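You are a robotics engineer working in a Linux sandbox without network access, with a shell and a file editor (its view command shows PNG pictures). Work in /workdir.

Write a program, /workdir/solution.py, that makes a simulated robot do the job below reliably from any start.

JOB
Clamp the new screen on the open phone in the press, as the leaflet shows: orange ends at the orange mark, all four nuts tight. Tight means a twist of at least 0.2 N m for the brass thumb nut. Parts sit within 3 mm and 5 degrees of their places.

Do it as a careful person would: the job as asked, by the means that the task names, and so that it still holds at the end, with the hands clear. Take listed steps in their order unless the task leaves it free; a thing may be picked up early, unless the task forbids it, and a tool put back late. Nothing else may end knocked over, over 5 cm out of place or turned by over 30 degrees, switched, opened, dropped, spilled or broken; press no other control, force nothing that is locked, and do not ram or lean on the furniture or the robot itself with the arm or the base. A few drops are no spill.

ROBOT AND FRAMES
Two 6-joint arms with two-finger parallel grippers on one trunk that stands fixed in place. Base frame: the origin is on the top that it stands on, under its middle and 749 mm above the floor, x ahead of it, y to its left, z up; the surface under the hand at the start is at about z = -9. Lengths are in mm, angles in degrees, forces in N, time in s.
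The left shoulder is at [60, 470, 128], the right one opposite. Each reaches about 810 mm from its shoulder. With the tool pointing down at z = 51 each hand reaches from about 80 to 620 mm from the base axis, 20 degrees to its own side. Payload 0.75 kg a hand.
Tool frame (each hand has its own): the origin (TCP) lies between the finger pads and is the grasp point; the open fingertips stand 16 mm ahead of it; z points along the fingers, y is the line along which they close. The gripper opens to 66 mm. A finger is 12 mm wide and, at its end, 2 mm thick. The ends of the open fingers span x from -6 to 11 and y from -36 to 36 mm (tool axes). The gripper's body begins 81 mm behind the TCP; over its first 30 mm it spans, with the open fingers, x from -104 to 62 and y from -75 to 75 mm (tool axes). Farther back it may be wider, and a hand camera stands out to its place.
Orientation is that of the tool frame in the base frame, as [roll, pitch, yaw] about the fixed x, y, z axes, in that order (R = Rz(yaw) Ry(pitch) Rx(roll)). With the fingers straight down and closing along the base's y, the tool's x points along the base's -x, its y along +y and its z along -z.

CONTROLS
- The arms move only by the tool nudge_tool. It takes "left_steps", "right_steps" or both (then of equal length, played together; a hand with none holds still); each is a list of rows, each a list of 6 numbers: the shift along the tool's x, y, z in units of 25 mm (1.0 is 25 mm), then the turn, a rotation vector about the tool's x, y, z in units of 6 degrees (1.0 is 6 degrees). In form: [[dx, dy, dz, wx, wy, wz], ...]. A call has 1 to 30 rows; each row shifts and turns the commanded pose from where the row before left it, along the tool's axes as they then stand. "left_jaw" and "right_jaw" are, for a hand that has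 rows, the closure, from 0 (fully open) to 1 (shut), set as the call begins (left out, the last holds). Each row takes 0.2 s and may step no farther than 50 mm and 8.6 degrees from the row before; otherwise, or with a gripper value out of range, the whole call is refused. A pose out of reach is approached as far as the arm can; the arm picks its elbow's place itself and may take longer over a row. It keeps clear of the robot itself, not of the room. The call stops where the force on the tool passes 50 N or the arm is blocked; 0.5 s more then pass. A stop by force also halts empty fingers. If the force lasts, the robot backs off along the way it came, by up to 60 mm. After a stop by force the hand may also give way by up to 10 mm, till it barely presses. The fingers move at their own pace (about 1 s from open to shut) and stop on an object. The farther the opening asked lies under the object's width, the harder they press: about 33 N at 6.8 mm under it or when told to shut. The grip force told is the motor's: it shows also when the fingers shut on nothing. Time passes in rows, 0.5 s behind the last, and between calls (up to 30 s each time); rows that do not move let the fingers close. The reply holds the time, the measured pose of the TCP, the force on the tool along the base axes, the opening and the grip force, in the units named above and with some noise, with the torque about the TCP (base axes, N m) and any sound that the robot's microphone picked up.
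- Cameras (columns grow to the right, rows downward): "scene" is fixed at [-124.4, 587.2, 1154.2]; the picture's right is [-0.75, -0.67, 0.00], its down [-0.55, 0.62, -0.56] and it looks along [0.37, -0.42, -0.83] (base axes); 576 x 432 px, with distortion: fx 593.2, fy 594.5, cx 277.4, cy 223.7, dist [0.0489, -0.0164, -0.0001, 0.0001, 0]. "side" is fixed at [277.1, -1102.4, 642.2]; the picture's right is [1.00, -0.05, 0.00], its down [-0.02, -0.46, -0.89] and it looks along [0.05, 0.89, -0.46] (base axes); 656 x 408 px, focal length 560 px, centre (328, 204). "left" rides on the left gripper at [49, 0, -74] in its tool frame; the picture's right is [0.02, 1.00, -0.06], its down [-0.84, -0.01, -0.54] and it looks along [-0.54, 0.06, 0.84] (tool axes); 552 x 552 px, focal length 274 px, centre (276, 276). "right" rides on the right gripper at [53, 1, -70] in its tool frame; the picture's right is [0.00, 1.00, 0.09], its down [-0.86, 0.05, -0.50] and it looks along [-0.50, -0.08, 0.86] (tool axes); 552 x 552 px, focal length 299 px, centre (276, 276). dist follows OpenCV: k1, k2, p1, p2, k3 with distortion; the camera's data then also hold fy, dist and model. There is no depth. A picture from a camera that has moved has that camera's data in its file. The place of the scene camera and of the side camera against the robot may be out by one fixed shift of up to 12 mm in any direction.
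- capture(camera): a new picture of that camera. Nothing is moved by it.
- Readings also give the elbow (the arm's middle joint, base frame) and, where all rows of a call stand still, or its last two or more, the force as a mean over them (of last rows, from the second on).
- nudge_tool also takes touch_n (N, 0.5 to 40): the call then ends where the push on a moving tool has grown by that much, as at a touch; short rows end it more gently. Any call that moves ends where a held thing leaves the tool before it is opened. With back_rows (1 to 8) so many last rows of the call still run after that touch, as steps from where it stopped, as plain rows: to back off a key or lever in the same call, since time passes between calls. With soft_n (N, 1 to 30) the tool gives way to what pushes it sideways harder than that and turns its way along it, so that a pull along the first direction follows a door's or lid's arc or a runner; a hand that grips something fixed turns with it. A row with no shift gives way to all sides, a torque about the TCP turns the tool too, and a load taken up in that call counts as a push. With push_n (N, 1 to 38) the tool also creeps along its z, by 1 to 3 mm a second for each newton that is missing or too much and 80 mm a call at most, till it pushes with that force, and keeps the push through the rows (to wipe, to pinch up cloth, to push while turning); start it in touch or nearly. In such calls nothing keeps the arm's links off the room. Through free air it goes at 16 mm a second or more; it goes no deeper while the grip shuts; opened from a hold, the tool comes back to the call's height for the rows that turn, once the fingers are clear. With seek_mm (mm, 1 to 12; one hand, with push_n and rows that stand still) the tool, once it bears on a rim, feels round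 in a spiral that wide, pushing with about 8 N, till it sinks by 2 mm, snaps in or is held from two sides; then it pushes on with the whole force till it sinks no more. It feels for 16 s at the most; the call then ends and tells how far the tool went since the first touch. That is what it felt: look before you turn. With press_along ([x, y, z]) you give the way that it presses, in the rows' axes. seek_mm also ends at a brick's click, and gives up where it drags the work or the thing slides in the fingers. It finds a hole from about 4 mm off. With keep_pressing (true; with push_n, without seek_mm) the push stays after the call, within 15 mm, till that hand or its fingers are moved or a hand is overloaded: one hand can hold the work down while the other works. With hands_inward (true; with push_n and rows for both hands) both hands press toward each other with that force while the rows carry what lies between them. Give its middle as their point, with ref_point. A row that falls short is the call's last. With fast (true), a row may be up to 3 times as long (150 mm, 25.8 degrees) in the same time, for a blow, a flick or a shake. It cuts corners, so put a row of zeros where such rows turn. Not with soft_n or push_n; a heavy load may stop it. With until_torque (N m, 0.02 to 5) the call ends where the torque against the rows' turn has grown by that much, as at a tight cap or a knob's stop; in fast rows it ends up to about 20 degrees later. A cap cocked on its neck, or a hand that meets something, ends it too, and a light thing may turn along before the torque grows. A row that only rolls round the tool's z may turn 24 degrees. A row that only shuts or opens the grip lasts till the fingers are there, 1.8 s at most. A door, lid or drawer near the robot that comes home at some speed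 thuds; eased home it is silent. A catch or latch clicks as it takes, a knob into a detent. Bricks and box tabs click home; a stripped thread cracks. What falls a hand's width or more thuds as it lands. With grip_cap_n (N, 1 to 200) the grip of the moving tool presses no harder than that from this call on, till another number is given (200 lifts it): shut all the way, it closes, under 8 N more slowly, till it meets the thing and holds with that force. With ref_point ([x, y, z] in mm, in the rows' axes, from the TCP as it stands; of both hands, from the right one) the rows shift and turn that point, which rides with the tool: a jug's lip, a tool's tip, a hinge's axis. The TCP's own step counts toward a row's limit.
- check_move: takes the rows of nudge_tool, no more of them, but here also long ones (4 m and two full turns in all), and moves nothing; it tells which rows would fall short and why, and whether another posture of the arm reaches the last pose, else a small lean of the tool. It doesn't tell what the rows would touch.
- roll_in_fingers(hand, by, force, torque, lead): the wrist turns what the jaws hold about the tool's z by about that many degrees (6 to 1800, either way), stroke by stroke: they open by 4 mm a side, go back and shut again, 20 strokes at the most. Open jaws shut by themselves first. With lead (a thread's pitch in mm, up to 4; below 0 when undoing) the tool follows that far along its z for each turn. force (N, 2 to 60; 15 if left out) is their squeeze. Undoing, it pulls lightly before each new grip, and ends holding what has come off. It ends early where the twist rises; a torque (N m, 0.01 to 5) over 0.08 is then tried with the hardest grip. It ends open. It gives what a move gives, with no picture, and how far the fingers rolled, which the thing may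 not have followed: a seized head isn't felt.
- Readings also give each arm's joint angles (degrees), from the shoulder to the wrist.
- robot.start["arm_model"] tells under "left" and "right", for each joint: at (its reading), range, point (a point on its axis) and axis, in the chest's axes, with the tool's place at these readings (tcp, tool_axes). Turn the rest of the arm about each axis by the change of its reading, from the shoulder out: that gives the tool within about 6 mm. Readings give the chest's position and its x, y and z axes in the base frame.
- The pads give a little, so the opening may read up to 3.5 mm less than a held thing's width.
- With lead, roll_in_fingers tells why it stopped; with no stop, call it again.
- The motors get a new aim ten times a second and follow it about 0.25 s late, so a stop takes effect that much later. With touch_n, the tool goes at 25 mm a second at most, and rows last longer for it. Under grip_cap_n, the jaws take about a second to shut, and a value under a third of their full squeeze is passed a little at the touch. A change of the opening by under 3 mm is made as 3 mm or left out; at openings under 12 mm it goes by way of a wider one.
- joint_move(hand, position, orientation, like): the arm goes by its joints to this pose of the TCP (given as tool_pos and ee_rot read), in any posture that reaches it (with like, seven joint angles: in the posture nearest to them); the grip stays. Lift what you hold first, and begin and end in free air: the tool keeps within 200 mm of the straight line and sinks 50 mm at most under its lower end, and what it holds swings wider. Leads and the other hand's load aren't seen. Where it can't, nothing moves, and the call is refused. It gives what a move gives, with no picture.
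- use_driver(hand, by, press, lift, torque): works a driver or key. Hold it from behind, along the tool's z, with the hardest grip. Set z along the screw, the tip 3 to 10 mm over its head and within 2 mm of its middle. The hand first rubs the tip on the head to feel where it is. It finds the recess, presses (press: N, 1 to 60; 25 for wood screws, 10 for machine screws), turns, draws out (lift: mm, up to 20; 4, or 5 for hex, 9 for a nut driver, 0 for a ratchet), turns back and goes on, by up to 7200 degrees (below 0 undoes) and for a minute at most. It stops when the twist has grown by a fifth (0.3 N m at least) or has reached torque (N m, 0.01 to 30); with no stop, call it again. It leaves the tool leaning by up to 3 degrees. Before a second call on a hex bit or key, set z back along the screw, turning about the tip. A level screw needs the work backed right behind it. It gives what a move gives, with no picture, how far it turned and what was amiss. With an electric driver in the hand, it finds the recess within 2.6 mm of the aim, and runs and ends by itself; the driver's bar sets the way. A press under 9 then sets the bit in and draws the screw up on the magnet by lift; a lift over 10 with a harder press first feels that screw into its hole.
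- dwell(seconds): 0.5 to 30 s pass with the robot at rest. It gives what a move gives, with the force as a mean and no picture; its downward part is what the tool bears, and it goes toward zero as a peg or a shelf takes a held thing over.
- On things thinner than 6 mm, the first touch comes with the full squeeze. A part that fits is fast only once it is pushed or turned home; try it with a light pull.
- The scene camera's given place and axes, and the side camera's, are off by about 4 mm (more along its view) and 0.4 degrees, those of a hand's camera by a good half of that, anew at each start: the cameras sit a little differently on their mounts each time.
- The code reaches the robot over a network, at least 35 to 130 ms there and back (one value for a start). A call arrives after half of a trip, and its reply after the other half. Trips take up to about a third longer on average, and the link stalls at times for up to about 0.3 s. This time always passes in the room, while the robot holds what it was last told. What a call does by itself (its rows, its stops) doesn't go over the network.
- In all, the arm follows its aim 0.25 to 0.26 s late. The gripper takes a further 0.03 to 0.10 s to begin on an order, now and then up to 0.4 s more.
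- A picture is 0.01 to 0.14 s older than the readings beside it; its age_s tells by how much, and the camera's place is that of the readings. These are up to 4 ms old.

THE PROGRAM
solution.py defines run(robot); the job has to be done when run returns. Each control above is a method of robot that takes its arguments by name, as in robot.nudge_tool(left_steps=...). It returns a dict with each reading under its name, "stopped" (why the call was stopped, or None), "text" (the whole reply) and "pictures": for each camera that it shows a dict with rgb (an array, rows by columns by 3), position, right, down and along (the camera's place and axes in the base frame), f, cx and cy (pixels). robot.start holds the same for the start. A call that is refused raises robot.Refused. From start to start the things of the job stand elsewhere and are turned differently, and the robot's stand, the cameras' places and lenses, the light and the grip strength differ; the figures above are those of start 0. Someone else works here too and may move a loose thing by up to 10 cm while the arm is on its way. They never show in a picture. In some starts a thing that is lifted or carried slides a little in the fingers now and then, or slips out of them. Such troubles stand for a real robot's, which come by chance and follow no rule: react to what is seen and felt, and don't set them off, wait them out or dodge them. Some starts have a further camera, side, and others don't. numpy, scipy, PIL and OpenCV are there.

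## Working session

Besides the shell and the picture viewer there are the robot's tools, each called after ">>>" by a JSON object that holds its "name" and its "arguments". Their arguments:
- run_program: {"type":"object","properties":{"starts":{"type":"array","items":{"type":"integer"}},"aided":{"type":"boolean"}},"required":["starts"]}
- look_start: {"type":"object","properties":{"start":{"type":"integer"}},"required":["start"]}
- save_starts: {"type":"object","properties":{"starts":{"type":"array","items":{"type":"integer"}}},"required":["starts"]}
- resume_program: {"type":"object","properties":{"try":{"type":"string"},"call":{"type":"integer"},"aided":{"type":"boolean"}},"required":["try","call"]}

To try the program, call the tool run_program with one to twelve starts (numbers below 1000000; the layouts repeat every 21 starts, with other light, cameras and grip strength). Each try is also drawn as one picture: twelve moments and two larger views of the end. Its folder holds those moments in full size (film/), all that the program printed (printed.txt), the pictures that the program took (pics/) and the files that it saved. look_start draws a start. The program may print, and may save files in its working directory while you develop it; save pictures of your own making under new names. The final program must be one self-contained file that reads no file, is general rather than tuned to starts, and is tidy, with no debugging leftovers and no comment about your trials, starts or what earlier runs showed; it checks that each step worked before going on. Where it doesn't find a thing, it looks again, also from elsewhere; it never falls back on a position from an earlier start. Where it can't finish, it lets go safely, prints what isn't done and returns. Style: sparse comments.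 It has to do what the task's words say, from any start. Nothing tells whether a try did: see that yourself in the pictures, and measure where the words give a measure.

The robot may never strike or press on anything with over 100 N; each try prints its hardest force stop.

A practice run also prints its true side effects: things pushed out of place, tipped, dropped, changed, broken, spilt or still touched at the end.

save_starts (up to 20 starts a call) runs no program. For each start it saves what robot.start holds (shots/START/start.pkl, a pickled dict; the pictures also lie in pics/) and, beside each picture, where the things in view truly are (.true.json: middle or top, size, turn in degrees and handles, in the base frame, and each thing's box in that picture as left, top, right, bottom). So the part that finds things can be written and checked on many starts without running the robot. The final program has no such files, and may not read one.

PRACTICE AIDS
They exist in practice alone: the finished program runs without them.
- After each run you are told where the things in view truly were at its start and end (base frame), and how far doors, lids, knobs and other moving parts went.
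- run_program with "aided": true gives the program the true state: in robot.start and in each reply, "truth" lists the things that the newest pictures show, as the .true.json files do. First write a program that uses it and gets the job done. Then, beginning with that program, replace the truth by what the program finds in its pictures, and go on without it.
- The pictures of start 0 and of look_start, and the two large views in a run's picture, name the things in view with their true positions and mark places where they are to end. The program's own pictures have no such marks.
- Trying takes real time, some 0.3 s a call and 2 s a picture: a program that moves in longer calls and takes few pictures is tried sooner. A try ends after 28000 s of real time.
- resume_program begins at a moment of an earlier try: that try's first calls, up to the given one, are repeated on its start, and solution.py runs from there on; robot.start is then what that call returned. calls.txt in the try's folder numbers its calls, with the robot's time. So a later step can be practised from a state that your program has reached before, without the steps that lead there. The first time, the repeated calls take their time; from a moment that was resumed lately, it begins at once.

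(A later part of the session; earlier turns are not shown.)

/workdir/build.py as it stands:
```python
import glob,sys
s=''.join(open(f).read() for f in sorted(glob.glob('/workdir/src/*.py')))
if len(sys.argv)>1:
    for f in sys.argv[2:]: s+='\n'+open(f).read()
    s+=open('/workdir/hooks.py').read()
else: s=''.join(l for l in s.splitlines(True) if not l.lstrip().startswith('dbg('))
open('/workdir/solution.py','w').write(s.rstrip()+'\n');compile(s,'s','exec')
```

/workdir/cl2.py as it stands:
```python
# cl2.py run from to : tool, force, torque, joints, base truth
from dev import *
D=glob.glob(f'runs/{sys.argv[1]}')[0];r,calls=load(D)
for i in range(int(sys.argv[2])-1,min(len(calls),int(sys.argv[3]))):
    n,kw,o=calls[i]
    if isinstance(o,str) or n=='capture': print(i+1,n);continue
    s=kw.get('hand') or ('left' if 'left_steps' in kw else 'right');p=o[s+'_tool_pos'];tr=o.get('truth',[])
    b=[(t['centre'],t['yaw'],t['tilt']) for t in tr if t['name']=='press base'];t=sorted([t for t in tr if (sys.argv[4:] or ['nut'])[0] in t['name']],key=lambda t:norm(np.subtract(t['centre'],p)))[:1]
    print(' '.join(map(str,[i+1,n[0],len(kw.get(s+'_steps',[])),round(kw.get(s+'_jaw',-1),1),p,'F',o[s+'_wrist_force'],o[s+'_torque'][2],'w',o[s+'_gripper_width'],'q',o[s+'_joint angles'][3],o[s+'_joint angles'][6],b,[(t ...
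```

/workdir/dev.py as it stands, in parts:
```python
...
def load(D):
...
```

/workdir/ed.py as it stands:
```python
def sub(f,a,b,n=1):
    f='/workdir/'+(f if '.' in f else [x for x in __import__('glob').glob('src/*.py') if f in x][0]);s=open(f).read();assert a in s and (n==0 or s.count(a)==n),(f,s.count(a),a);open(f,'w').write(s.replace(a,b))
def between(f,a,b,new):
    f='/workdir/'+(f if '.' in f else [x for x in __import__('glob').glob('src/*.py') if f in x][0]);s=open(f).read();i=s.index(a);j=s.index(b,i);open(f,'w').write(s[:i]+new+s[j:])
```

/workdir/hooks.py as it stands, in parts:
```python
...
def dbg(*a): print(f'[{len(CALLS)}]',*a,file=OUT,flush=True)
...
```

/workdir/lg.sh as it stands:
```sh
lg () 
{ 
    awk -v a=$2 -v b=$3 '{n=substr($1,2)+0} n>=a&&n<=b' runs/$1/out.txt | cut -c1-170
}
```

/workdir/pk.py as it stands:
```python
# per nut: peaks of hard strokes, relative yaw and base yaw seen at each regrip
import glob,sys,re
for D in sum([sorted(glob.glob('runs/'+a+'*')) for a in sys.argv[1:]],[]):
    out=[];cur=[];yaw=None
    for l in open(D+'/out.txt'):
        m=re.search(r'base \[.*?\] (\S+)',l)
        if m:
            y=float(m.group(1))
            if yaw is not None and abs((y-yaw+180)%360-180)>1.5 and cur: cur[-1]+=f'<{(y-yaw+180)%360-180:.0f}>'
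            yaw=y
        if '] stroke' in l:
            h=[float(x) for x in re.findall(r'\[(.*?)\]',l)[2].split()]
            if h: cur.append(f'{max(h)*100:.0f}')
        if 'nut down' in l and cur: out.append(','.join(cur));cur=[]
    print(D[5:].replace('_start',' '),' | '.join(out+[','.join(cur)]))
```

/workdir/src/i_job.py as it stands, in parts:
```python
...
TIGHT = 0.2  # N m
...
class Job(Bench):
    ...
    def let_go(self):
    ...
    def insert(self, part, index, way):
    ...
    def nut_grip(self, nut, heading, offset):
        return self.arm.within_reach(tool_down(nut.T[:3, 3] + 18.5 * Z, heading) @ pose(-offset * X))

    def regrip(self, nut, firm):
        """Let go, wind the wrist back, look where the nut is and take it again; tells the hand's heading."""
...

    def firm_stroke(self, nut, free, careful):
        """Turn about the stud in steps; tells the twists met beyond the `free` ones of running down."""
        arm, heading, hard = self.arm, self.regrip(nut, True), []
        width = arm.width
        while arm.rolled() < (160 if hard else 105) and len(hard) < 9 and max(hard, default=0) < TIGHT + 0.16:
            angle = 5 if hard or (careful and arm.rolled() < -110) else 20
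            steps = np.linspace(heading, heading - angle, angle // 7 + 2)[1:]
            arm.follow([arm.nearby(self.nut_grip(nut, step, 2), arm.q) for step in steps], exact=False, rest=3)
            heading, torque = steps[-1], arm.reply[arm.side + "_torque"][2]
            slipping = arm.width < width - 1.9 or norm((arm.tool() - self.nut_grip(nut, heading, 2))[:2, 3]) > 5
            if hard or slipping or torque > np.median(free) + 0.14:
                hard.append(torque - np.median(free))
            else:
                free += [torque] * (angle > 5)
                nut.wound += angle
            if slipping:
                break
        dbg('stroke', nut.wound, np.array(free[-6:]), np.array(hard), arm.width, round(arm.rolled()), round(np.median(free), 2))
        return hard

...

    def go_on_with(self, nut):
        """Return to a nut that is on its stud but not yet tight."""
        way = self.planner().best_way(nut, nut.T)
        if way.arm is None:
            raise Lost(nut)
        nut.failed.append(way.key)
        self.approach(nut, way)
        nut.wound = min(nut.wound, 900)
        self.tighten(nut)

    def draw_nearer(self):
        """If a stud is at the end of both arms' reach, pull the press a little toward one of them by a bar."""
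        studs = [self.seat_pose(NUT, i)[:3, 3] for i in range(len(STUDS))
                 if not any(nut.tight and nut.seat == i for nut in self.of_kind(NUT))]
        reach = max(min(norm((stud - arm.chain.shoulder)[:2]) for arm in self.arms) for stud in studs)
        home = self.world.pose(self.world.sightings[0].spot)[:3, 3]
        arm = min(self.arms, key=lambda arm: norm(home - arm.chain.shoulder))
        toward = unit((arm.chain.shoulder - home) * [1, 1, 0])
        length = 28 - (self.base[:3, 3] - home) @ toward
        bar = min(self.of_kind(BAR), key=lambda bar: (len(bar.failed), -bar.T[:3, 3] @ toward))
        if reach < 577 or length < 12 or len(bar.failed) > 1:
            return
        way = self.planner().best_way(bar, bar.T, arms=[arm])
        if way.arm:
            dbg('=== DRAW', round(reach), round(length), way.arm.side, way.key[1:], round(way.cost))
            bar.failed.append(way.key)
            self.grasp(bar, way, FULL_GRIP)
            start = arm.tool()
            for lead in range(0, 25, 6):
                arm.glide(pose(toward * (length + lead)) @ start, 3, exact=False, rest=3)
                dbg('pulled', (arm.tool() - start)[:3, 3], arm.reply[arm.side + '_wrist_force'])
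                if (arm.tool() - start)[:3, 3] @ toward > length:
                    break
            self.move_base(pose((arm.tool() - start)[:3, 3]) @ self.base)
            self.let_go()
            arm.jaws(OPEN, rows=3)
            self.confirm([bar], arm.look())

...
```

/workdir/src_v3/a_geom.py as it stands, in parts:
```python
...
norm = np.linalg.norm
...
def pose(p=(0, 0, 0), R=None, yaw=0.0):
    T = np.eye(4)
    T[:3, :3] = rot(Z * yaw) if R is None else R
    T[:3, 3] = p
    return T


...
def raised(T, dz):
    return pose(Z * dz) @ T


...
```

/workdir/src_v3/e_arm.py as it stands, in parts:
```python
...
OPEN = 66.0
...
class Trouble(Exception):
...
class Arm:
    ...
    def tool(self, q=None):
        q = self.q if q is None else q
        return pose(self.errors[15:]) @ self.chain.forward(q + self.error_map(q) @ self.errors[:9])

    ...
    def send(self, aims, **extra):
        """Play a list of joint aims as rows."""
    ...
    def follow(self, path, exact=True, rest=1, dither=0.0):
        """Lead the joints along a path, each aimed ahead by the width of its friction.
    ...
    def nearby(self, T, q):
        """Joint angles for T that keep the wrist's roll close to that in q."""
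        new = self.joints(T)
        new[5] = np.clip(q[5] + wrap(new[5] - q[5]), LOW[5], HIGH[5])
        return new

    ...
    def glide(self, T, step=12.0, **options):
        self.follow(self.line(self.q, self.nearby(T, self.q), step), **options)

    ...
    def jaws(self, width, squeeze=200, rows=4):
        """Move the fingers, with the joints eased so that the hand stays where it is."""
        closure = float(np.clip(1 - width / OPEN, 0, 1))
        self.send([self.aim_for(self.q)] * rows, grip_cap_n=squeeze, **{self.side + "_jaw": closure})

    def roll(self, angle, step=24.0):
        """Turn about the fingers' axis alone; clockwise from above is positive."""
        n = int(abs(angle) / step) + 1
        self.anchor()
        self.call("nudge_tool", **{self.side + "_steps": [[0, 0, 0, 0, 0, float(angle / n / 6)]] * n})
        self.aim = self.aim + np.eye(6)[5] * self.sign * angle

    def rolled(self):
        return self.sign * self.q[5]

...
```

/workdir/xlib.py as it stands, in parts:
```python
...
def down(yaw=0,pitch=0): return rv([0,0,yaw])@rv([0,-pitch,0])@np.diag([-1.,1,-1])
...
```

```bash
cd /workdir; . ./lg.sh; lg 033_start215 100 118 | grep -v 'locate\|rss' | cut -c1-170; python3 cl2.py 033_start215 106 114 | cut -c1-110; lg 033_start218 345 382 | cut -c1-170;  lg 033_start217 432 458 | grep -v 'feel\|base 0'| cut -c1-170; lg 033_start228 1140 1163 | grep -v 'base 0'| cut -c1-170
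```

```text
[101] base 0.59 0.5 239 [ 0.02  0.35  1.54 -0.57  0.17 -0.22]
[101] load [0.78 0.8 ] 71 [-0.16 -0.01 -0.06  0.03 -0.18  0.06] 43.4
[104] base 0.51 0.36 216 [-0.22 -0.56  0.34 -0.51  0.07  0.09]
[104] load [0.82 0.84] 71 [-0.04 -0.02 -0.28  0.   -0.37  0.  ] 43.4
[107] lined up [ 0.14  0.16  4.33 -0.01 -0.08 -0.02] TRUE [0.  0.  6.9] yaw -1 tilt 0 base [235.0, 20.0] 13.0
[109] base 0.5 0.35 201 [-0.07 -0.18  0.1  -0.3   0.16 -0.07]
[109] load [0.8  0.83] 71 [-0.03 -0.06 -0.33 -0.02 -0.35  0.04] 43.4
[109] down 0.0 [-0.19  0.17  0.79 -0.03 -0.04 -0.01] [-0.3, 0.4, 6.1] TRUE [0.  0.  2.9] yaw -1 tilt 0 base [235.0, 20.0] 13.0
[114] base 0.62 0.52 349 [-0.98 11.14 -0.24 -0.05  0.15 -0.19]
[114] CONFIRM bed 0.57 [-0.74  1.34  0.47  0.11  0.02  0.17] TRUE [-0.8  1.2  0.9] yaw 0 tilt 0 base [232.0, 30.0] 12.0
[114] === MOVE nest [271.64 168.72  -5.61] 0 1 left (90, 0, 0, 0, (90, 0)) 0.0 191.1
106 j 0 -1 [232.4 14.1 28.3] F [1.5 -1.5 -1.6] -01 w 43.4 q 90.8 -7.9 [235 20 23] 13 0 [267 232 -2] -111 0
107 j 0 -1 [231.9 14.6 28.8] F [2.4 -6.5 -2.1] 06 w 43.4 q 91.1 -7.9 [235 20 23] 13 0 [267 232 -2] -111 0
108 n 5 -1 [231.6 14.5 25.3] F [-0.3 0.4 6.1] 03 w 43.4 q 91.4 -7.9 [235 20 23] 13 0 [267 232 -2] -111 0
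109 capture
110 n 4 0.2 [231.7 14.5 25.2] F [-0.2 -0.7 -5.2] -02 w 43.8 q 91.4 -7.9 [235 20 23] 13 0 [267 232 -2] -111 0
111 n 8 -1 [230.4 22.2 90.6] F [-1.2 0.3 -2.2] 06 w 51.4 q 88.5 -8 [232 30 23] 12 0 [267 232 -2] -111 0
112 j 0 -1 [229.7 24.5 100.4] F [0.3 0.5 -2.9] 05 w 51.4 q 88.1 -8 [232 30 23] 12 0 [267 232 -2] -111 0
113 n 3 0 [229.8 24.6 100.9] F [0.9 -0.8 -0.1] 01 w 66.1 q 88 -8.1 [232 30 23] 12 0 [267 232 -2] -111 0
114 capture
[346] locate bar 0.88 0.82 166 [-2.85  1.81  1.06  0.2   0.01  0.54]
[349] locate bar 0.91 0.86 166 [ 2.16 -4.16  0.23  0.6  -0.02  0.07]
[354] locate bar 0.11 0.01 166 [1.52 1.54 0.39 0.04 0.01 5.59]
[354] TROUBLE the bar is not where it was
[368] HUNT bar [  0.78   0.85   0.69 431.  ] [153.  86.  -1.] yaw -41 tilt 1 from [137.  -8.  -4.] TRUE [([150.0, 87.0, -2.0], -42.0, 0)]
[378] HUNT bar [  0.78   0.86   0.66 546.6 ] [154.  85.  -1.] yaw -41 tilt 0 from [153.  86.  -6.] TRUE [([150.0, 87.0, -2.0], -42.0, 0)]
[378] rss 285
[378] stopover 18.425481770803163 18.425481770803163
[378] === MOVE bar [153.84  85.46  -5.68] 0 1 left (90, 0, 0, 0, (90, 0)) 18.4 513.3
[382] locate bar 0.89 0.83 166 [ 0.37 -0.27  1.29 -0.17 -0.01 -0.02]
[434] load [0.8  0.81] 40 [-0.43 -0.37  0.24  0.03  0.14 -0.  ] 26.1
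[438] load [0.72 0.73] 40 [ 0.03  0.    0.12  0.    0.01 -0.  ] 26.1
[441] load [0.75 0.76] 40 [ 0.07  0.01  0.1   0.01  0.02 -0.  ] 26.1
[441] lined up [-0.1   0.17  9.78 -0.12  0.21 -0.05] TRUE [-0.7  0.3 10.2] yaw -175 tilt 0 base [272.0, 36.0] -152.0
[451] nut down [-0.31  2.36 -1.03  0.05  0.01  0.05] TRUE [ 0.   2.3 -3.8] yaw -179 tilt 12 base [272.0, 36.0] -152.0 False
[454] load [0.22 0.68] 40 [-0.02 -0.04  0.03  0.03  0.06 -0.  ] SLID [ 1.27  0.18 -0.61 -1.64 12.16 -0.23] 26.7
[456] load [0.72 0.74] 40 [-0.03  0.01  0.02 -0.08 -0.02  0.  ] 26.7
[457] lined up [ 1.55 -0.27  8.13 -0.06  0.05  0.05] TRUE [-1.8  0.1  4.7] yaw -179 tilt 12 base [272.0, 36.0] -152.0
[457] TROUBLE the nut has shifted in the fingers
[1140] load [0.82 0.83] 40 [ 0.01 -0.03  0.01 -0.01  0.02 -0.  ] 27.0
[1143] load [0.79 0.8 ] 40 [ 0.   -0.05  0.   -0.01  0.01 -0.  ] 27.0
[1143] lined up [-0.01  0.03  9.81 -0.08  0.06  0.17] TRUE [-1.8  0.9  9.4] yaw 36 tilt 0 base [364.0, -63.0] -87.0
[1145] feel [2.1 0.8 1.8] -0.9 TRUE [ 2.2  0.7 -2.6] yaw 57 tilt 9 base [364.0, -63.0] -87.0
[1146] feel [-0.5  0.1  1.9] -0.1 TRUE [ 0.2  0.9 -2.6] yaw 57 tilt 9 base [364.0, -63.0] -87.0
[1147] feel [-0.7 -1.6  2.2] 1.0 TRUE [-0.9 -1.1 -2.6] yaw 58 tilt 9 base [364.0, -63.0] -87.0
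[1148] feel [1.7 1.9 1.9] -0.6 TRUE [ 2.3  2.7 -2.6] yaw 57 tilt 9 base [364.0, -63.0] -87.0
[1149] feel [-1.4 -0.3  1.7] 0.8 TRUE [-0.9 -0.1 -2.6] yaw 57 tilt 8 base [364.0, -63.0] -87.0
[1150] feel [-0.3 -0.2  1.9] -0.2 TRUE [ 0.1 -0.1 -2.6] yaw 57 tilt 9 base [364.0, -63.0] -87.0
[1151] feel [1.1 1.9 1.9] -0.4 TRUE [ 1.3  2.8 -2.6] yaw 57 tilt 9 base [364.0, -63.0] -87.0
[1152] feel [-1.4 -1.1  1.9] 2.3 TRUE [-0.9 -1.1 -2.6] yaw 57 tilt 9 base [364.0, -63.0] -87.0
[1153] feel [1.9 0.7 1.9] -0.3 TRUE [ 2.2  0.7 -2.6] yaw 57 tilt 9 base [364.0, -63.0] -87.0
[1153] nut down [ 1.89  0.64  0.43  0.11 -0.15  0.02] TRUE [ 2.2  0.7 -2.6] yaw 57 tilt 9 base [364.0, -63.0] -87.0 False
[1156] load [0.14 0.73] 39 [ 0.45  0.11  0.53 -0.01  0.04 -0.  ] SLID [ -0.89  -0.26   3.79  -0.15 -13.39   0.02] 27.0
[1159] load [0.66 0.67] 41 [-0.05 -0.01  0.09  0.01 -0.03  0.  ] 27.0
[1163] lined up [-1.97 -0.29  9.1   0.2  -0.06 -0.08] TRUE [ 0.9 -0.4  9.9] yaw 57 tilt 9 base [364.0, -63.0] -87.0
[1163] TROUBLE the nut has shifted in the fingers
```

```bash
cd /workdir; cat > /tmp/j.py <<'EOF'
import pickle,glob,collections,numpy as np
C=collections.Counter();ex=collections.defaultdict(list)
for D in sorted(glob.glob('runs/03[23]*/calls.pkl')):
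    st,calls=pickle.load(open(D,'rb'));calls=[(i,c) for i,c in enumerate(calls) if c[0]!='capture' and not isinstance(c[2],str)]
    for (_,p),(i,a),(_,b) in zip(calls,calls[1:],calls[2:]):
        for s in('left','right'):
            if s+'_jaw' in a[1] and s+'_jaw' not in b[1]:
                k=(len(a[1][s+'_steps']),a[1][s+'_jaw']==1);C[k]+=1;w=[c[2][s+'_gripper_width'] for c in(p,a,b)]
                if abs(w[1]-w[2])>2.5: ex[k].append((D[5:8]+D[14:17],i+1,*w,a[2][s+'_grasp_force']))
for k in C: print(k,C[k],len(ex[k]),sorted(ex[k],key=lambda e:-abs(e[3]-e[4]))[:7])
EOF
python3 /tmp/j.py
```

```text
(4, False) 412 1 [('033215', 110, 43.4, 43.8, 51.4, 0.1)]
(1, False) 384 1 [('032211', 135, 7.9, 55.4, 65.5, 1.5)]
(7, True) 331 2 [('032234', 1141, 39.9, 24.9, 0.0, 33.2), ('032211', 538, 31.8, 16.6, 0.0, 18.0)]
(3, False) 826 0 []
(5, True) 726 0 []
```

```bash
cd /workdir; cat > /tmp/e.py <<'EOF'
import sys; sys.path.insert(0,'/workdir')
from ed import *
sub('e_arm','''**{self.side + "_jaw": closure})
''','''**{self.side + "_jaw": closure})
        if self.width < min(width, OPEN) - 3:
            self.send([self.aim] * 3)
''')
between('i_job','    def firm_stroke','    def go_on_with','''    def firm_stroke(self, nut, free, careful, press):
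        """Turn about the stud in steps, bearing down; tells the twists met beyond the `free` ones of running down."""
        arm, heading, hard = self.arm, self.regrip(nut, True), []
        width = arm.width
        while arm.rolled() < (160 if hard else 105) and len(hard) < 9 and max(hard, default=0) < TIGHT + 0.16:
            angle = 5 if hard or (careful and arm.rolled() < -110) else 20
            steps = np.linspace(heading, heading - angle, angle // 7 + 2)[1:]
            sunk = (self.nut_grip(nut, heading, 2) - arm.tool())[2, 3]
            depth = min(sunk, 2) + press if angle == 5 else np.clip(sunk, 1.2, 2.5)
            arm.follow([arm.nearby(raised(self.nut_grip(nut, step, 2), -depth), arm.q) for step in steps], exact=False, rest=3)
            heading, torque = steps[-1], arm.reply[arm.side + "_torque"][2]
            slipping = arm.width < width - 1.9 or norm((arm.tool() - self.nut_grip(nut, heading, 2))[:2, 3]) > 5
            if hard or slipping or torque > np.median(free) + 0.14:
                hard.append(torque - np.median(free))
            else:
                free += [torque] * (angle > 5)
                nut.wound += angle
            if slipping:
                break
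        dbg('stroke', nut.wound, np.array(free[-6:]), np.array(hard), arm.width, round(arm.rolled()), round(np.median(free), 2), round(sunk, 1), press)
        return hard

    def tighten(self, nut):
        """Run the nut down and turn it until, in two grips, it has resisted by more than the twist asked for."""
        arm, free, peaks, press = self.arm, [0.07] * 3, [], 3
        while nut.wound < 900:
            self.regrip(nut, False)
            if nut.wound < 600:
                arm.glide(raised(arm.tool(), -1.5), exact=False)
            arm.roll(320)
            nut.wound += 320
        while nut.wound < 3600 and len(peaks) < 6 and sum(peak > TIGHT + 0.12 - 0.015 * (len(peaks) - 2) for peak in peaks) < 2:
            hard = self.firm_stroke(nut, free, bool(peaks), press)
            peaks += sorted(hard)[-1:]
            if len(hard) > 6 and min(hard[2:]) > 0.6 * max(hard):  # no slip, so the whole press may have turned along
                press = min(press + 4, 11)
        nut.tight = sum(peak > TIGHT + 0.03 for peak in peaks) > 1
        self.let_go()
        if not nut.tight:
            raise Trouble("a nut does not get tight")

''')
sub('i_job','pose(toward * (length + lead)) @ start','pose((toward - 0.15 * Z) * (length + lead)) @ start')
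EOF
python3 /tmp/e.py && python3 build.py dev; . ./lg.sh; lg 033_start214 850 900 | grep -v 'base 0\|locate' | cut -c1-200; python3 cl2.py 033_start214 860 868 | cut -c1-110
```

```text
[851] stroke 1840.0 [0.03 0.03 0.02 0.02 0.08 0.09] [0.27 0.28 0.29 0.25 0.09 0.16 0.19] 23.2 -125 0.06
[854] regrip 1840.0 0.79 [-1.28  1.62  0.26] 0.3 -6.2 TRUE [ 0.4 -0.7 -8.1] yaw 164 tilt 0 base [241.0, 48.0] -124.0
[865]   reply nudge_tool ['stopped in row 5 (left hand): the held thing left the tool; the commanded pose is now the measured one']
[865] TROUBLE the left arm stopped (stopped in row 5 (left hand): the held thing left the tool; the commanded pose is now the measured one)
[869] rss 290
[869] === MOVE nut [356.14 303.3    0.1 ] 0 0 left (30, 0, 0, 0, (30, 0)) 1.1 1261.6
[882] at grasp [ 0.14 -0.08  0.51 -0.04  0.06 -0.04] [-1.4, 0.6, 1.9]
[883] width 23.8 25.2 32.7
[886] load [0.71 0.72] 39 [ 0.38  0.14  0.67 -0.05  0.05  0.  ] 23.8
[889] load [0.74 0.74] 40 [-0.04  0.02  0.05 -0.02  0.02  0.  ] 23.8
[892] load [0.79 0.8 ] 40 [-0.04 -0.02  0.   -0.    0.04  0.  ] 23.8
[895] load [0.81 0.82] 39 [-0.06 -0.04  0.02 -0.01  0.05 -0.  ] 23.8
[897] lined up [ 0.08  0.39  8.95  0.11 -0.09  0.04] TRUE [1.2 1.3 8. ] yaw -50 tilt 1 base [246.0, 55.0] -121.0
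[899] feel [-0.6 -0.   0.7] 3.5 TRUE [-0.6  0.  -2. ] yaw -45 tilt 0 base [246.0, 56.0] -121.0
[900] feel [-0.4  0.   0.6] -1.1 TRUE [-0.6  0.  -2. ] yaw -45 tilt 0 base [246.0, 56.0] -121.0
860 n 5 -1 [259.7 -1.2 75] F [2.4 -7.9 0.5] 0.36 w 23.8 q 66.3 144.9 [241 48 27] -124 0 [257 -7 56] 39 0
861 n 5 -1 [259.2 -1.5 75.1] F [1.2 -8.7 0.1] 0.34 w 23.8 q 66.7 139.6 [241 48 27] -124 0 [257 -6 56] 38 0
862 n 5 -1 [258.6 -2.5 75.3] F [-4.6 4.9 0.4] 07 w 23.8 q 66.4 134.4 [241 48 27] -124 0 [257 -6 56] 38 0
863 n 5 -1 [257.8 -3.2 75.2] F [-0.3 -6.1 0.3] 0.19 w 23.2 q 66.5 129.2 [241 48 27] -124 0 [257 -6 56] 38 0
864 n 5 -1 [256.9 -3 75.2] F [-4.1 2.7 0.4] 0.32 w 23.2 q 66.4 124.4 [241 49 27] -125 0 [257 -5 56] 37 0
865 n 5 -1 [256.3 -3.3 75.2] F [-0.6 -0.7 -0.2] 06 w 0 q 66.4 119 [246 55 27] -121 0 [265 2 56] 41 0
866 j 0 -1 [255.8 -2.3 75.2] F [-2.1 2.1 -0.9] 02 w 0 q 66.4 119 [246 55 27] -121 0 [265 2 56] 41 0
867 n 4 0.9 [255.7 -3.9 75.2] F [-0.6 -0.8 -0.3] 02 w 8.1 q 66.4 119 [246 55 27] -121 0 [265 2 56] 41 0
868 n 3 -1 [255.9 -3.5 93.2] F [-0.2 -1.3 -2.2] 02 w 8.1 q 64.5 119 [246 55 27] -121 0 [265 2 56] 41 0
```

```bash
cd /workdir; python3 - <<'EOF'
from ed import *
sub('i_job','''            if slipping:
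                break
''','''            if slipping or (hard and max(hard) > max(TIGHT + 0.04, 2 * hard[-1])):
                break
''')
EOF
python3 build.py dev
```

```text
(no output)
```

>>> {"name": "run_program", "arguments": {"starts": [214,216,234,1,221,222,223,224,225,291], "aided": true}}

```text
start 214: the program ran to its end; ended at 2246 s after 1494 calls; force stops 0; side effects: none; picture: runs/034_start214/film.png
truly, at the start (base frame, mm): press base middle [244.0, 12.0, 27.0], turned -77.0 degrees; blue end nest middle [492.0, 246.0, 11.0], turned -73.0 degrees; blue end nest middle [388.0, 412.0, 11.0], turned 5.0 degrees; red bed block middle [343.0, 130.0, 1.0], turned 38.0 degrees; open phone body middle [443.0, -220.0, 11.0], turned -64.0 degrees; new screen middle [348.0, -212.0, 9.0], turned 82.0 degrees; green rubber pad middle [488.0, 6.0, 1.0], turned -97.0 degrees; pressure plate middle [256.0, -210.0, 11.0], turned -75.0 degrees; black cross bar middle [397.0, -28.0, 2.0], turned -164.0 degrees; black cross bar middle [552.0, 322.0, 2.0], turned 122.0 degrees; brass thumb nut middle [280.0, 163.0, 4.0], turned -68.0 degrees; brass thumb nut middle [209.0, 219.0, 4.0], turned 27.0 degrees; brass thumb nut middle [355.0, 303.0, 4.0], turned 160.0 degrees; brass thumb nut middle [308.0, 331.0, 4.0], turned -17.0 degrees; ribbed rest middle [350.0, -213.0, 3.0], turned -91.0 degrees; leaflet middle [630.0, -18.0, 123.0], turned -96.0 degrees
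truly, at the end (base frame, mm): press base middle [259.0, -8.0, 27.0], turned -84.0 degrees; blue end nest middle [265.0, -64.0, 24.0], turned -83.0 degrees; blue end nest middle [252.0, 48.0, 24.0], turned 97.0 degrees; red bed block middle [259.0, -8.0, 14.0], turned -83.0 degrees; open phone body middle [259.0, -8.0, 21.0], turned -83.0 degrees; new screen middle [258.0, -8.0, 26.0], turned -83.0 degrees; green rubber pad middle [258.0, -9.0, 31.0], turned -84.0 degrees; pressure plate middle [258.0, -9.0, 38.0], turned -83.0 degrees; black cross bar middle [255.0, 27.0, 45.0], turned -84.0 degrees; black cross bar middle [262.0, -43.0, 45.0], turned 96.0 degrees; brass thumb nut middle [299.0, 32.0, 56.0], turned 20.0 degrees; brass thumb nut middle [219.0, -49.0, 56.0], turned -179.0 degrees; brass thumb nut middle [211.0, 22.0, 56.0], turned 178.0 degrees; brass thumb nut middle [307.0, -39.0, 56.0], turned -8.0 degrees; brown link board middle [287.0, -452.0, 10.0], turned -71.0 degrees; green main board middle [367.0, -469.0, 11.0], turned -71.0 degrees

start 216: the program ran to its end; ended at 1957 s after 1230 calls; force stops 0; side effects: none; picture: runs/034_start216/film.png
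truly, at the start (base frame, mm): press base middle [290.0, -45.0, 22.0], turned -88.0 degrees; blue end nest middle [62.0, 233.0, 5.0], turned 19.0 degrees; blue end nest middle [388.0, 216.0, 5.0], turned -162.0 degrees; red bed block middle [379.0, 335.0, -6.0], turned 51.0 degrees; open phone body middle [362.0, -242.0, 5.0], turned 108.0 degrees; new screen middle [256.0, -245.0, 3.0], turned -95.0 degrees; green rubber pad middle [423.0, -44.0, -6.0], turned -94.0 degrees; pressure plate middle [156.0, -233.0, 5.0], turned 96.0 degrees; black cross bar middle [141.0, -8.0, -5.0], turned -152.0 degrees; black cross bar middle [348.0, 104.0, -5.0], turned 112.0 degrees; brass thumb nut middle [225.0, 137.0, -3.0], turned -47.0 degrees; brass thumb nut middle [206.0, 248.0, -3.0], turned 112.0 degrees; brass thumb nut middle [327.0, 163.0, -3.0], turned -175.0 degrees; brass thumb nut middle [285.0, 301.0, -3.0], turned -90.0 degrees; frame glue carton middle [584.0, 320.0, 60.0], turned -30.0 degrees; leaflet middle [579.0, -55.0, 133.0], turned -94.0 degrees
truly, at the end (base frame, mm): press base middle [297.0, -50.0, 22.0], turned -88.0 degrees; blue end nest middle [298.0, -110.0, 19.0], turned -88.0 degrees; blue end nest middle [295.0, 11.0, 19.0], turned 92.0 degrees; red bed block middle [296.0, -49.0, 8.0], turned -88.0 degrees; open phone body middle [297.0, -50.0, 16.0], turned -88.0 degrees; new screen middle [297.0, -49.0, 21.0], turned -88.0 degrees; green rubber pad middle [296.0, -49.0, 26.0], turned -88.0 degrees; pressure plate middle [296.0, -50.0, 33.0], turned 92.0 degrees; black cross bar middle [298.0, -87.0, 41.0], turned 92.0 degrees; black cross bar middle [296.0, -12.0, 41.0], turned 92.0 degrees; brass thumb nut middle [345.0, -87.0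, 53.0], turned -139.0 degrees; brass thumb nut middle [248.0, -13.0, 53.0], turned 174.0 degrees; brass thumb nut middle [343.0, -10.0, 53.0], turned 51.0 degrees; brass thumb nut middle [250.0, -90.0, 53.0], turned 96.0 degrees; white phone battery middle [315.0, -462.0, 4.0], turned -85.0 degrees; brown link board middle [256.0, -502.0, 1.0], turned -85.0 degrees

start 234: the program ran to its end; ended at 1718 s after 1175 calls; force stops 0; side effects: none; picture: runs/034_start234/film.png
truly, at the start (base frame, mm): press base middle [343.0, 36.0, 26.0], turned -88.0 degrees; blue end nest middle [653.0, 293.0, 10.0], turned -77.0 degrees; blue end nest middle [356.0, 302.0, 10.0], turned -7.0 degrees; red bed block middle [444.0, 340.0, -1.0], turned 157.0 degrees; open phone body middle [272.0, -231.0, 10.0], turned 100.0 degrees; new screen middle [359.0, -204.0, 8.0], turned -92.0 degrees; green rubber pad middle [483.0, 20.0, -1.0], turned -91.0 degrees; pressure plate middle [441.0, -184.0, 10.0], turned 88.0 degrees; black cross bar middle [218.0, -27.0, 0.0], turned -8.0 degrees; black cross bar middle [234.0, 399.0, 0.0], turned 6.0 degrees; brass thumb nut middle [251.0, 200.0, 2.0], turned -85.0 degrees; brass thumb nut middle [199.0, 210.0, 2.0], turned -67.0 degrees; brass thumb nut middle [293.0, 267.0, 2.0], turned 82.0 degrees; brass thumb nut middle [452.0, 278.0, 2.0], turned -136.0 degrees; ribbed rest middle [357.0, -207.0, 1.0], turned -76.0 degrees; leaflet middle [639.0, 24.0, 132.0], turned -90.0 degrees
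truly, at the end (base frame, mm): press base middle [344.0, 35.0, 26.0], turned -88.0 degrees; blue end nest middle [346.0, -22.0, 23.0], turned -88.0 degrees; blue end nest middle [342.0, 93.0, 23.0], turned 92.0 degrees; red bed block middle [344.0, 35.0, 13.0], turned -88.0 degrees; open phone body middle [344.0, 36.0, 20.0], turned -88.0 degrees; new screen middle [343.0, 36.0, 25.0], turned -88.0 degrees; green rubber pad middle [344.0, 35.0, 30.0], turned -88.0 degrees; pressure plate middle [344.0, 36.0, 37.0], turned -89.0 degrees; black cross bar middle [345.0, -1.0, 45.0], turned -88.0 degrees; black cross bar middle [342.0, 72.0, 45.0], turned -88.0 degrees; brass thumb nut middle [390.0, 0.0, 56.0], turned -134.0 degrees; brass thumb nut middle [297.0, 71.0, 56.0], turned 69.0 degrees; brass thumb nut middle [299.0, -3.0, 56.0], turned 169.0 degrees; brass thumb nut middle [388.0, 74.0, 56.0], turned -105.0 degrees; green main board middle [336.0, -487.0, 8.0], turned -83.0 degrees; brown link board middle [265.0, -448.0, 7.0], turned -83.0 degrees

start 1: the program ran to its end; ended at 1784 s after 1194 calls; force stops 0; side effects: none; picture: runs/034_start1/film.png
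truly, at the start (base frame, mm): press base middle [293.0, 77.0, 25.0], turned 93.0 degrees; blue end nest middle [183.0, -7.0, 8.0], turned -144.0 degrees; blue end nest middle [28.0, 316.0, 8.0], turned -161.0 degrees; red bed block middle [122.0, 88.0, -2.0], turned -69.0 degrees; open phone body middle [259.0, -181.0, 9.0], turned -90.0 degrees; new screen middle [342.0, -173.0, 7.0], turned 106.0 degrees; green rubber pad middle [417.0, 55.0, -2.0], turned -73.0 degrees; pressure plate middle [441.0, -162.0, 9.0], turned 115.0 degrees; black cross bar middle [252.0, 252.0, -2.0], turned -70.0 degrees; black cross bar middle [266.0, 438.0, -2.0], turned 32.0 degrees; brass thumb nut middle [205.0, 290.0, 1.0], turned 82.0 degrees; brass thumb nut middle [89.0, 340.0, 1.0], turned 159.0 degrees; brass thumb nut middle [358.0, 288.0, 1.0], turned 173.0 degrees; brass thumb nut middle [175.0, 377.0, 1.0], turned -23.0 degrees; green main board middle [401.0, -454.0, 7.0], turned -67.0 degrees; brown link board middle [326.0, -439.0, 5.0], turned -67.0 degrees
truly, at the end (base frame, mm): press base middle [294.0, 77.0, 25.0], turned 93.0 degrees; blue end nest middle [292.0, 135.0, 22.0], turned 93.0 degrees; blue end nest middle [298.0, 19.0, 22.0], turned -87.0 degrees; red bed block middle [294.0, 78.0, 11.0], turned -87.0 degrees; open phone body middle [295.0, 77.0, 19.0], turned 93.0 degrees; new screen middle [294.0, 77.0, 23.0], turned 93.0 degrees; green rubber pad middle [294.0, 77.0, 29.0], turned 93.0 degrees; pressure plate middle [295.0, 77.0, 35.0], turned -87.0 degrees; black cross bar middle [293.0, 115.0, 43.0], turned 92.0 degrees; black cross bar middle [296.0, 40.0, 43.0], turned -88.0 degrees; brass thumb nut middle [338.0, 116.0, 54.0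], turned 47.0 degrees; brass thumb nut middle [251.0, 38.0, 54.0], turned -35.0 degrees; brass thumb nut middle [342.0, 43.0, 54.0], turned -42.0 degrees; brass thumb nut middle [247.0, 112.0, 54.0], turned -38.0 degrees; white sim reader middle [295.0, -494.0, 6.0], turned -67.0 degrees; brown link board middle [326.0, -439.0, 5.0], turned -67.0 degrees

start 221: the program ran to its end; ended at 1887 s after 1158 calls; force stops 0; side effects: none; picture: runs/034_start221/film.png
truly, at the start (base frame, mm): press base middle [304.0, -51.0, 31.0], turned -175.0 degrees; blue end nest middle [378.0, 145.0, 13.0], turned -80.0 degrees; blue end nest middle [75.0, 323.0, 13.0], turned -72.0 degrees; red bed block middle [333.0, 333.0, 1.0], turned 149.0 degrees; open phone body middle [431.0, -233.0, 12.0], turned 84.0 degrees; new screen middle [349.0, -235.0, 9.0], turned -97.0 degrees; green rubber pad middle [449.0, 20.0, 1.0], turned -89.0 degrees; pressure plate middle [266.0, -233.0, 11.0], turned -95.0 degrees; black cross bar middle [202.0, 73.0, 2.0], turned -70.0 degrees; black cross bar middle [434.0, 295.0, 2.0], turned 156.0 degrees; brass thumb nut middle [184.0, 289.0, 5.0], turned 83.0 degrees; brass thumb nut middle [241.0, 356.0, 5.0], turned -55.0 degrees; brass thumb nut middle [281.0, 210.0, 5.0], turned -18.0 degrees; brass thumb nut middle [300.0, 280.0, 5.0], turned 46.0 degrees; ribbed rest middle [353.0, -232.0, 2.0], turned -85.0 degrees; leaflet middle [608.0, -3.0, 137.0], turned -92.0 degrees
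truly, at the end (base frame, mm): press base middle [305.0, -51.0, 31.0], turned -175.0 degrees; blue end nest middle [368.0, -46.0, 27.0], turned 5.0 degrees; blue end nest middle [241.0, -56.0, 27.0], turned -175.0 degrees; red bed block middle [305.0, -50.0, 16.0], turned -175.0 degrees; open phone body middle [305.0, -52.0, 24.0], turned -175.0 degrees; new screen middle [304.0, -51.0, 29.0], turned -175.0 degrees; green rubber pad middle [306.0, -51.0, 35.0], turned 4.0 degrees; pressure plate middle [305.0, -50.0, 42.0], turned -176.0 degrees; black cross bar middle [345.0, -47.0, 51.0], turned 4.0 degrees; black cross bar middle [264.0, -54.0, 51.0], turned 4.0 degrees; brass thumb nut middle [269.0, -104.0, 63.0], turned -30.0 degrees; brass thumb nut middle [261.0, -4.0, 63.0], turned 1.0 degrees; brass thumb nut middle [341.0, 2.0, 63.0], turned 7.0 degrees; brass thumb nut middle [349.0, -97.0, 63.0], turned 125.0 degrees; brown link board middle [290.0, -462.0, 8.0], turned -88.0 degrees; white phone battery middle [359.0, -425.0, 10.0], turned -88.0 degrees

start 222: the program ran to its end; ended at 1739 s after 1160 calls; force stops 0; side effects: none; picture: runs/034_start222/film.png
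truly, at the start (base frame, mm): press base middle [178.0, -31.0, 26.0], turned -72.0 degrees; blue end nest middle [312.0, -35.0, 8.0], turned -69.0 degrees; blue end nest middle [391.0, 355.0, 8.0], turned -170.0 degrees; red bed block middle [223.0, 160.0, -4.0], turned -1.0 degrees; open phone body middle [434.0, -217.0, 8.0], turned 104.0 degrees; new screen middle [353.0, -229.0, 5.0], turned -77.0 degrees; green rubber pad middle [415.0, 6.0, -4.0], turned -99.0 degrees; pressure plate middle [272.0, -255.0, 7.0], turned 93.0 degrees; black cross bar middle [98.0, 319.0, -3.0], turned -23.0 degrees; black cross bar middle [109.0, 132.0, -3.0], turned -88.0 degrees; brass thumb nut middle [343.0, 133.0, 0.0], turned 58.0 degrees; brass thumb nut middle [244.0, 359.0, 0.0], turned -172.0 degrees; brass thumb nut middle [295.0, 213.0, 0.0], turned 64.0 degrees; brass thumb nut middle [288.0, 272.0, 0.0], turned -111.0 degrees; leaflet middle [579.0, 12.0, 123.0], turned -89.0 degrees; ribbed rest middle [350.0, -229.0, -2.0], turned -69.0 degrees
truly, at the end (base frame, mm): press base middle [178.0, -32.0, 26.0], turned -72.0 degrees; blue end nest middle [198.0, -92.0, 23.0], turned -72.0 degrees; blue end nest middle [159.0, 29.0, 23.0], turned 108.0 degrees; red bed block middle [178.0, -32.0, 11.0], turned -73.0 degrees; open phone body middle [179.0, -31.0, 19.0], turned -72.0 degrees; new screen middle [178.0, -31.0, 24.0], turned -72.0 degrees; green rubber pad middle [178.0, -33.0, 30.0], turned 108.0 degrees; pressure plate middle [178.0, -31.0, 37.0], turned -72.0 degrees; black cross bar middle [165.0, 6.0, 46.0], turned 108.0 degrees; black cross bar middle [190.0, -71.0, 46.0], turned 108.0 degrees; brass thumb nut middle [213.0, 22.0, 58.0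], turned -167.0 degrees; brass thumb nut middle [238.0, -55.0, 58.0], turned -83.0 degrees; brass thumb nut middle [118.0, -9.0, 58.0], turned -84.0 degrees; brass thumb nut middle [143.0, -85.0, 58.0], turned -90.0 degrees; brown link board middle [310.0, -445.0, 5.0], turned -66.0 degrees; white sim reader middle [274.0, -503.0, 6.0], turned -66.0 degrees

start 223: the program ran to its end; ended at 1601 s after 1062 calls; force stops 0; side effects: none; picture: runs/034_start223/film.png
truly, at the start (base frame, mm): press base middle [256.0, 83.0, 30.0], turned 169.0 degrees; blue end nest middle [318.0, -96.0, 12.0], turned -115.0 degrees; blue end nest middle [520.0, 182.0, 12.0], turned 6.0 degrees; red bed block middle [516.0, 328.0, 1.0], turned -158.0 degrees; open phone body middle [465.0, -226.0, 12.0], turned -74.0 degrees; new screen middle [360.0, -243.0, 9.0], turned 96.0 degrees; green rubber pad middle [444.0, -64.0, 1.0], turned -127.0 degrees; pressure plate middle [263.0, -254.0, 11.0], turned 76.0 degrees; black cross bar middle [416.0, 111.0, 2.0], turned 152.0 degrees; black cross bar middle [321.0, 386.0, 2.0], turned -100.0 degrees; brass thumb nut middle [238.0, 194.0, 4.0], turned 128.0 degrees; brass thumb nut middle [322.0, 340.0, 4.0], turned -154.0 degrees; brass thumb nut middle [391.0, 256.0, 4.0], turned 63.0 degrees; brass thumb nut middle [458.0, 362.0, 4.0], turned -141.0 degrees; ribbed rest middle [357.0, -247.0, 3.0], turned -88.0 degrees; leaflet middle [645.0, -7.0, 131.0], turned -99.0 degrees
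truly, at the end (base frame, mm): press base middle [256.0, 83.0, 30.0], turned 169.0 degrees; blue end nest middle [196.0, 95.0, 27.0], turned 168.0 degrees; blue end nest middle [317.0, 71.0, 27.0], turned -11.0 degrees; red bed block middle [255.0, 83.0, 16.0], turned -11.0 degrees; open phone body middle [257.0, 82.0, 24.0], turned 169.0 degrees; new screen middle [257.0, 82.0, 28.0], turned 169.0 degrees; green rubber pad middle [257.0, 83.0, 34.0], turned 169.0 degrees; pressure plate middle [257.0, 83.0, 41.0], turned 169.0 degrees; black cross bar middle [217.0, 90.0, 50.0], turned 168.0 degrees; black cross bar middle [294.0, 75.0, 50.0], turned 169.0 degrees; brass thumb nut middle [285.0, 27.0, 62.0], turned 128.0 degrees; brass thumb nut middle [208.0, 43.0, 62.0], turned 34.0 degrees; brass thumb nut middle [304.0, 123.0, 62.0], turned -154.0 degrees; brass thumb nut middle [227.0, 138.0, 62.0], turned 84.0 degrees; brown link board middle [284.0, -431.0, 8.0], turned -90.0 degrees; green main board middle [353.0, -474.0, 10.0], turned -90.0 degrees

start 224: the program ran to its end; ended at 1447 s after 973 calls; force stops 0; side effects: none; picture: runs/034_start224/film.png
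truly, at the start (base frame, mm): press base middle [334.0, 92.0, 26.0], turned -94.0 degrees; blue end nest middle [441.0, 352.0, 7.0], turned -172.0 degrees; blue end nest middle [252.0, 208.0, 7.0], turned 138.0 degrees; red bed block middle [396.0, 254.0, -4.0], turned -143.0 degrees; open phone body middle [469.0, -176.0, 7.0], turned -82.0 degrees; new screen middle [370.0, -187.0, 4.0], turned -94.0 degrees; green rubber pad middle [463.0, 73.0, -4.0], turned -83.0 degrees; pressure plate middle [275.0, -181.0, 6.0], turned -85.0 degrees; black cross bar middle [128.0, 117.0, -4.0], turned -143.0 degrees; black cross bar middle [178.0, -4.0, -4.0], turned -94.0 degrees; brass thumb nut middle [101.0, 248.0, -1.0], turned -173.0 degrees; brass thumb nut middle [101.0, 348.0, -1.0], turned -163.0 degrees; brass thumb nut middle [357.0, 300.0, -1.0], turned 132.0 degrees; brass thumb nut middle [265.0, 379.0, -1.0], turned -107.0 degrees; ribbed rest middle [369.0, -190.0, -3.0], turned -98.0 degrees; frame glue carton middle [584.0, 496.0, 27.0], turned -125.0 degrees
truly, at the end (base frame, mm): press base middle [335.0, 92.0, 26.0], turned -94.0 degrees; blue end nest middle [339.0, 157.0, 22.0], turned 86.0 degrees; blue end nest middle [330.0, 27.0, 22.0], turned -94.0 degrees; red bed block middle [334.0, 93.0, 11.0], turned 86.0 degrees; open phone body middle [334.0, 93.0, 19.0], turned -94.0 degrees; new screen middle [335.0, 93.0, 24.0], turned -94.0 degrees; green rubber pad middle [336.0, 92.0, 30.0], turned -94.0 degrees; pressure plate middle [335.0, 91.0, 38.0], turned 86.0 degrees; black cross bar middle [332.0, 51.0, 46.0], turned 86.0 degrees; black cross bar middle [338.0, 132.0, 46.0], turned 86.0 degrees; brass thumb nut middle [388.0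, 130.0, 59.0], turned 64.0 degrees; brass thumb nut middle [281.0, 54.0, 59.0], turned 70.0 degrees; brass thumb nut middle [287.0, 136.0, 59.0], turned 176.0 degrees; brass thumb nut middle [383.0, 48.0, 59.0], turned -143.0 degrees; white sim reader middle [265.0, -468.0, 4.0], turned -93.0 degrees; brown link board middle [322.0, -429.0, 3.0], turned -93.0 degrees

start 225: the program ran to its end; ended at 1499 s after 1028 calls; force stops 1, the hardest at 50 N; side effects: none; picture: runs/034_start225/film.png
truly, at the start (base frame, mm): press base middle [356.0, 127.0, 28.0], turned -115.0 degrees; blue end nest middle [546.0, 381.0, 10.0], turned 109.0 degrees; blue end nest middle [196.0, 165.0, 10.0], turned 73.0 degrees; red bed block middle [296.0, 301.0, -1.0], turned 88.0 degrees; open phone body middle [203.0, -111.0, 10.0], turned 107.0 degrees; new screen middle [292.0, -95.0, 8.0], turned 96.0 degrees; green rubber pad middle [479.0, 71.0, -1.0], turned -98.0 degrees; pressure plate middle [386.0, -83.0, 10.0], turned -86.0 degrees; black cross bar middle [382.0, 458.0, 0.0], turned -92.0 degrees; black cross bar middle [137.0, 280.0, 0.0], turned 8.0 degrees; brass thumb nut middle [231.0, 264.0, 2.0], turned -135.0 degrees; brass thumb nut middle [260.0, 427.0, 2.0], turned -153.0 degrees; brass thumb nut middle [510.0, 285.0, 2.0], turned 55.0 degrees; brass thumb nut middle [351.0, 352.0, 2.0], turned -9.0 degrees; phone frame middle [378.0, -358.0, 11.0], turned -102.0 degrees; green main board middle [292.0, -383.0, 8.0], turned -102.0 degrees
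truly, at the end (base frame, mm): press base middle [356.0, 126.0, 28.0], turned -115.0 degrees; blue end nest middle [330.0, 70.0, 24.0], turned -115.0 degrees; blue end nest middle [383.0, 182.0, 24.0], turned 64.0 degrees; red bed block middle [356.0, 127.0, 14.0], turned -115.0 degrees; open phone body middle [357.0, 127.0, 21.0], turned -116.0 degrees; new screen middle [356.0, 126.0, 26.0], turned -116.0 degrees; green rubber pad middle [357.0, 125.0, 32.0], turned -116.0 degrees; pressure plate middle [357.0, 126.0, 39.0], turned -115.0 degrees; black cross bar middle [339.0, 91.0, 47.0], turned -116.0 degrees; black cross bar middle [373.0, 162.0, 47.0], turned 65.0 degrees; brass thumb nut middle [383.0, 70.0, 59.0], turned 180.0 degrees; brass thumb nut middle [417.0, 141.0, 59.0], turned 3.0 degrees; brass thumb nut middle [329.0, 183.0, 59.0], turned -85.0 degrees; brass thumb nut middle [295.0, 112.0, 59.0], turned 116.0 degrees; green main board middle [292.0, -383.0, 8.0], turned -102.0 degrees; phone frame middle [378.0, -358.0, 11.0], turned -102.0 degrees

start 291: the program ran to its end; ended at 1918 s after 1246 calls; force stops 0; side effects: none; picture: runs/034_start291/film.png
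truly, at the start (base frame, mm): press base middle [377.0, -42.0, 32.0], turned -84.0 degrees; blue end nest middle [437.0, 163.0, 14.0], turned 124.0 degrees; blue end nest middle [443.0, 291.0, 14.0], turned 168.0 degrees; red bed block middle [203.0, 81.0, 3.0], turned -139.0 degrees; open phone body middle [476.0, -248.0, 14.0], turned -83.0 degrees; new screen middle [364.0, -255.0, 11.0], turned 97.0 degrees; green rubber pad middle [488.0, -1.0, 3.0], turned -84.0 degrees; pressure plate middle [283.0, -269.0, 13.0], turned 93.0 degrees; black cross bar middle [201.0, 361.0, 4.0], turned 96.0 degrees; black cross bar middle [174.0, -91.0, 4.0], turned -94.0 degrees; brass thumb nut middle [304.0, 99.0, 7.0], turned -44.0 degrees; brass thumb nut middle [117.0, 176.0, 7.0], turned 9.0 degrees; brass thumb nut middle [297.0, 173.0, 7.0], turned 156.0 degrees; brass thumb nut middle [391.0, 356.0, 7.0], turned -55.0 degrees; ribbed rest middle [368.0, -257.0, 5.0], turned -83.0 degrees; leaflet middle [644.0, -4.0, 135.0], turned -87.0 degrees
truly, at the end (base frame, mm): press base middle [363.0, -64.0, 32.0], turned -82.0 degrees; blue end nest middle [371.0, -126.0, 29.0], turned -82.0 degrees; blue end nest middle [355.0, -3.0, 29.0], turned 98.0 degrees; red bed block middle [363.0, -65.0, 18.0], turned 98.0 degrees; open phone body middle [363.0, -64.0, 26.0], turned -82.0 degrees; new screen middle [363.0, -64.0, 31.0], turned -83.0 degrees; green rubber pad middle [363.0, -64.0, 36.0], turned -82.0 degrees; pressure plate middle [363.0, -64.0, 43.0], turned -82.0 degrees; black cross bar middle [359.0, -25.0, 52.0], turned -82.0 degrees; black cross bar middle [368.0, -104.0, 52.0], turned 97.0 degrees; brass thumb nut middle [320.0, -110.0, 64.0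], turned 55.0 degrees; brass thumb nut middle [406.0, -18.0, 64.0], turned 168.0 degrees; brass thumb nut middle [417.0, -97.0, 64.0], turned 19.0 degrees; brass thumb nut middle [309.0, -32.0, 64.0], turned 145.0 degrees; silver shield can middle [316.0, -440.0, 12.0], turned -92.0 degrees; white sim reader middle [314.0, -518.0, 12.0], turned -92.0 degrees
```

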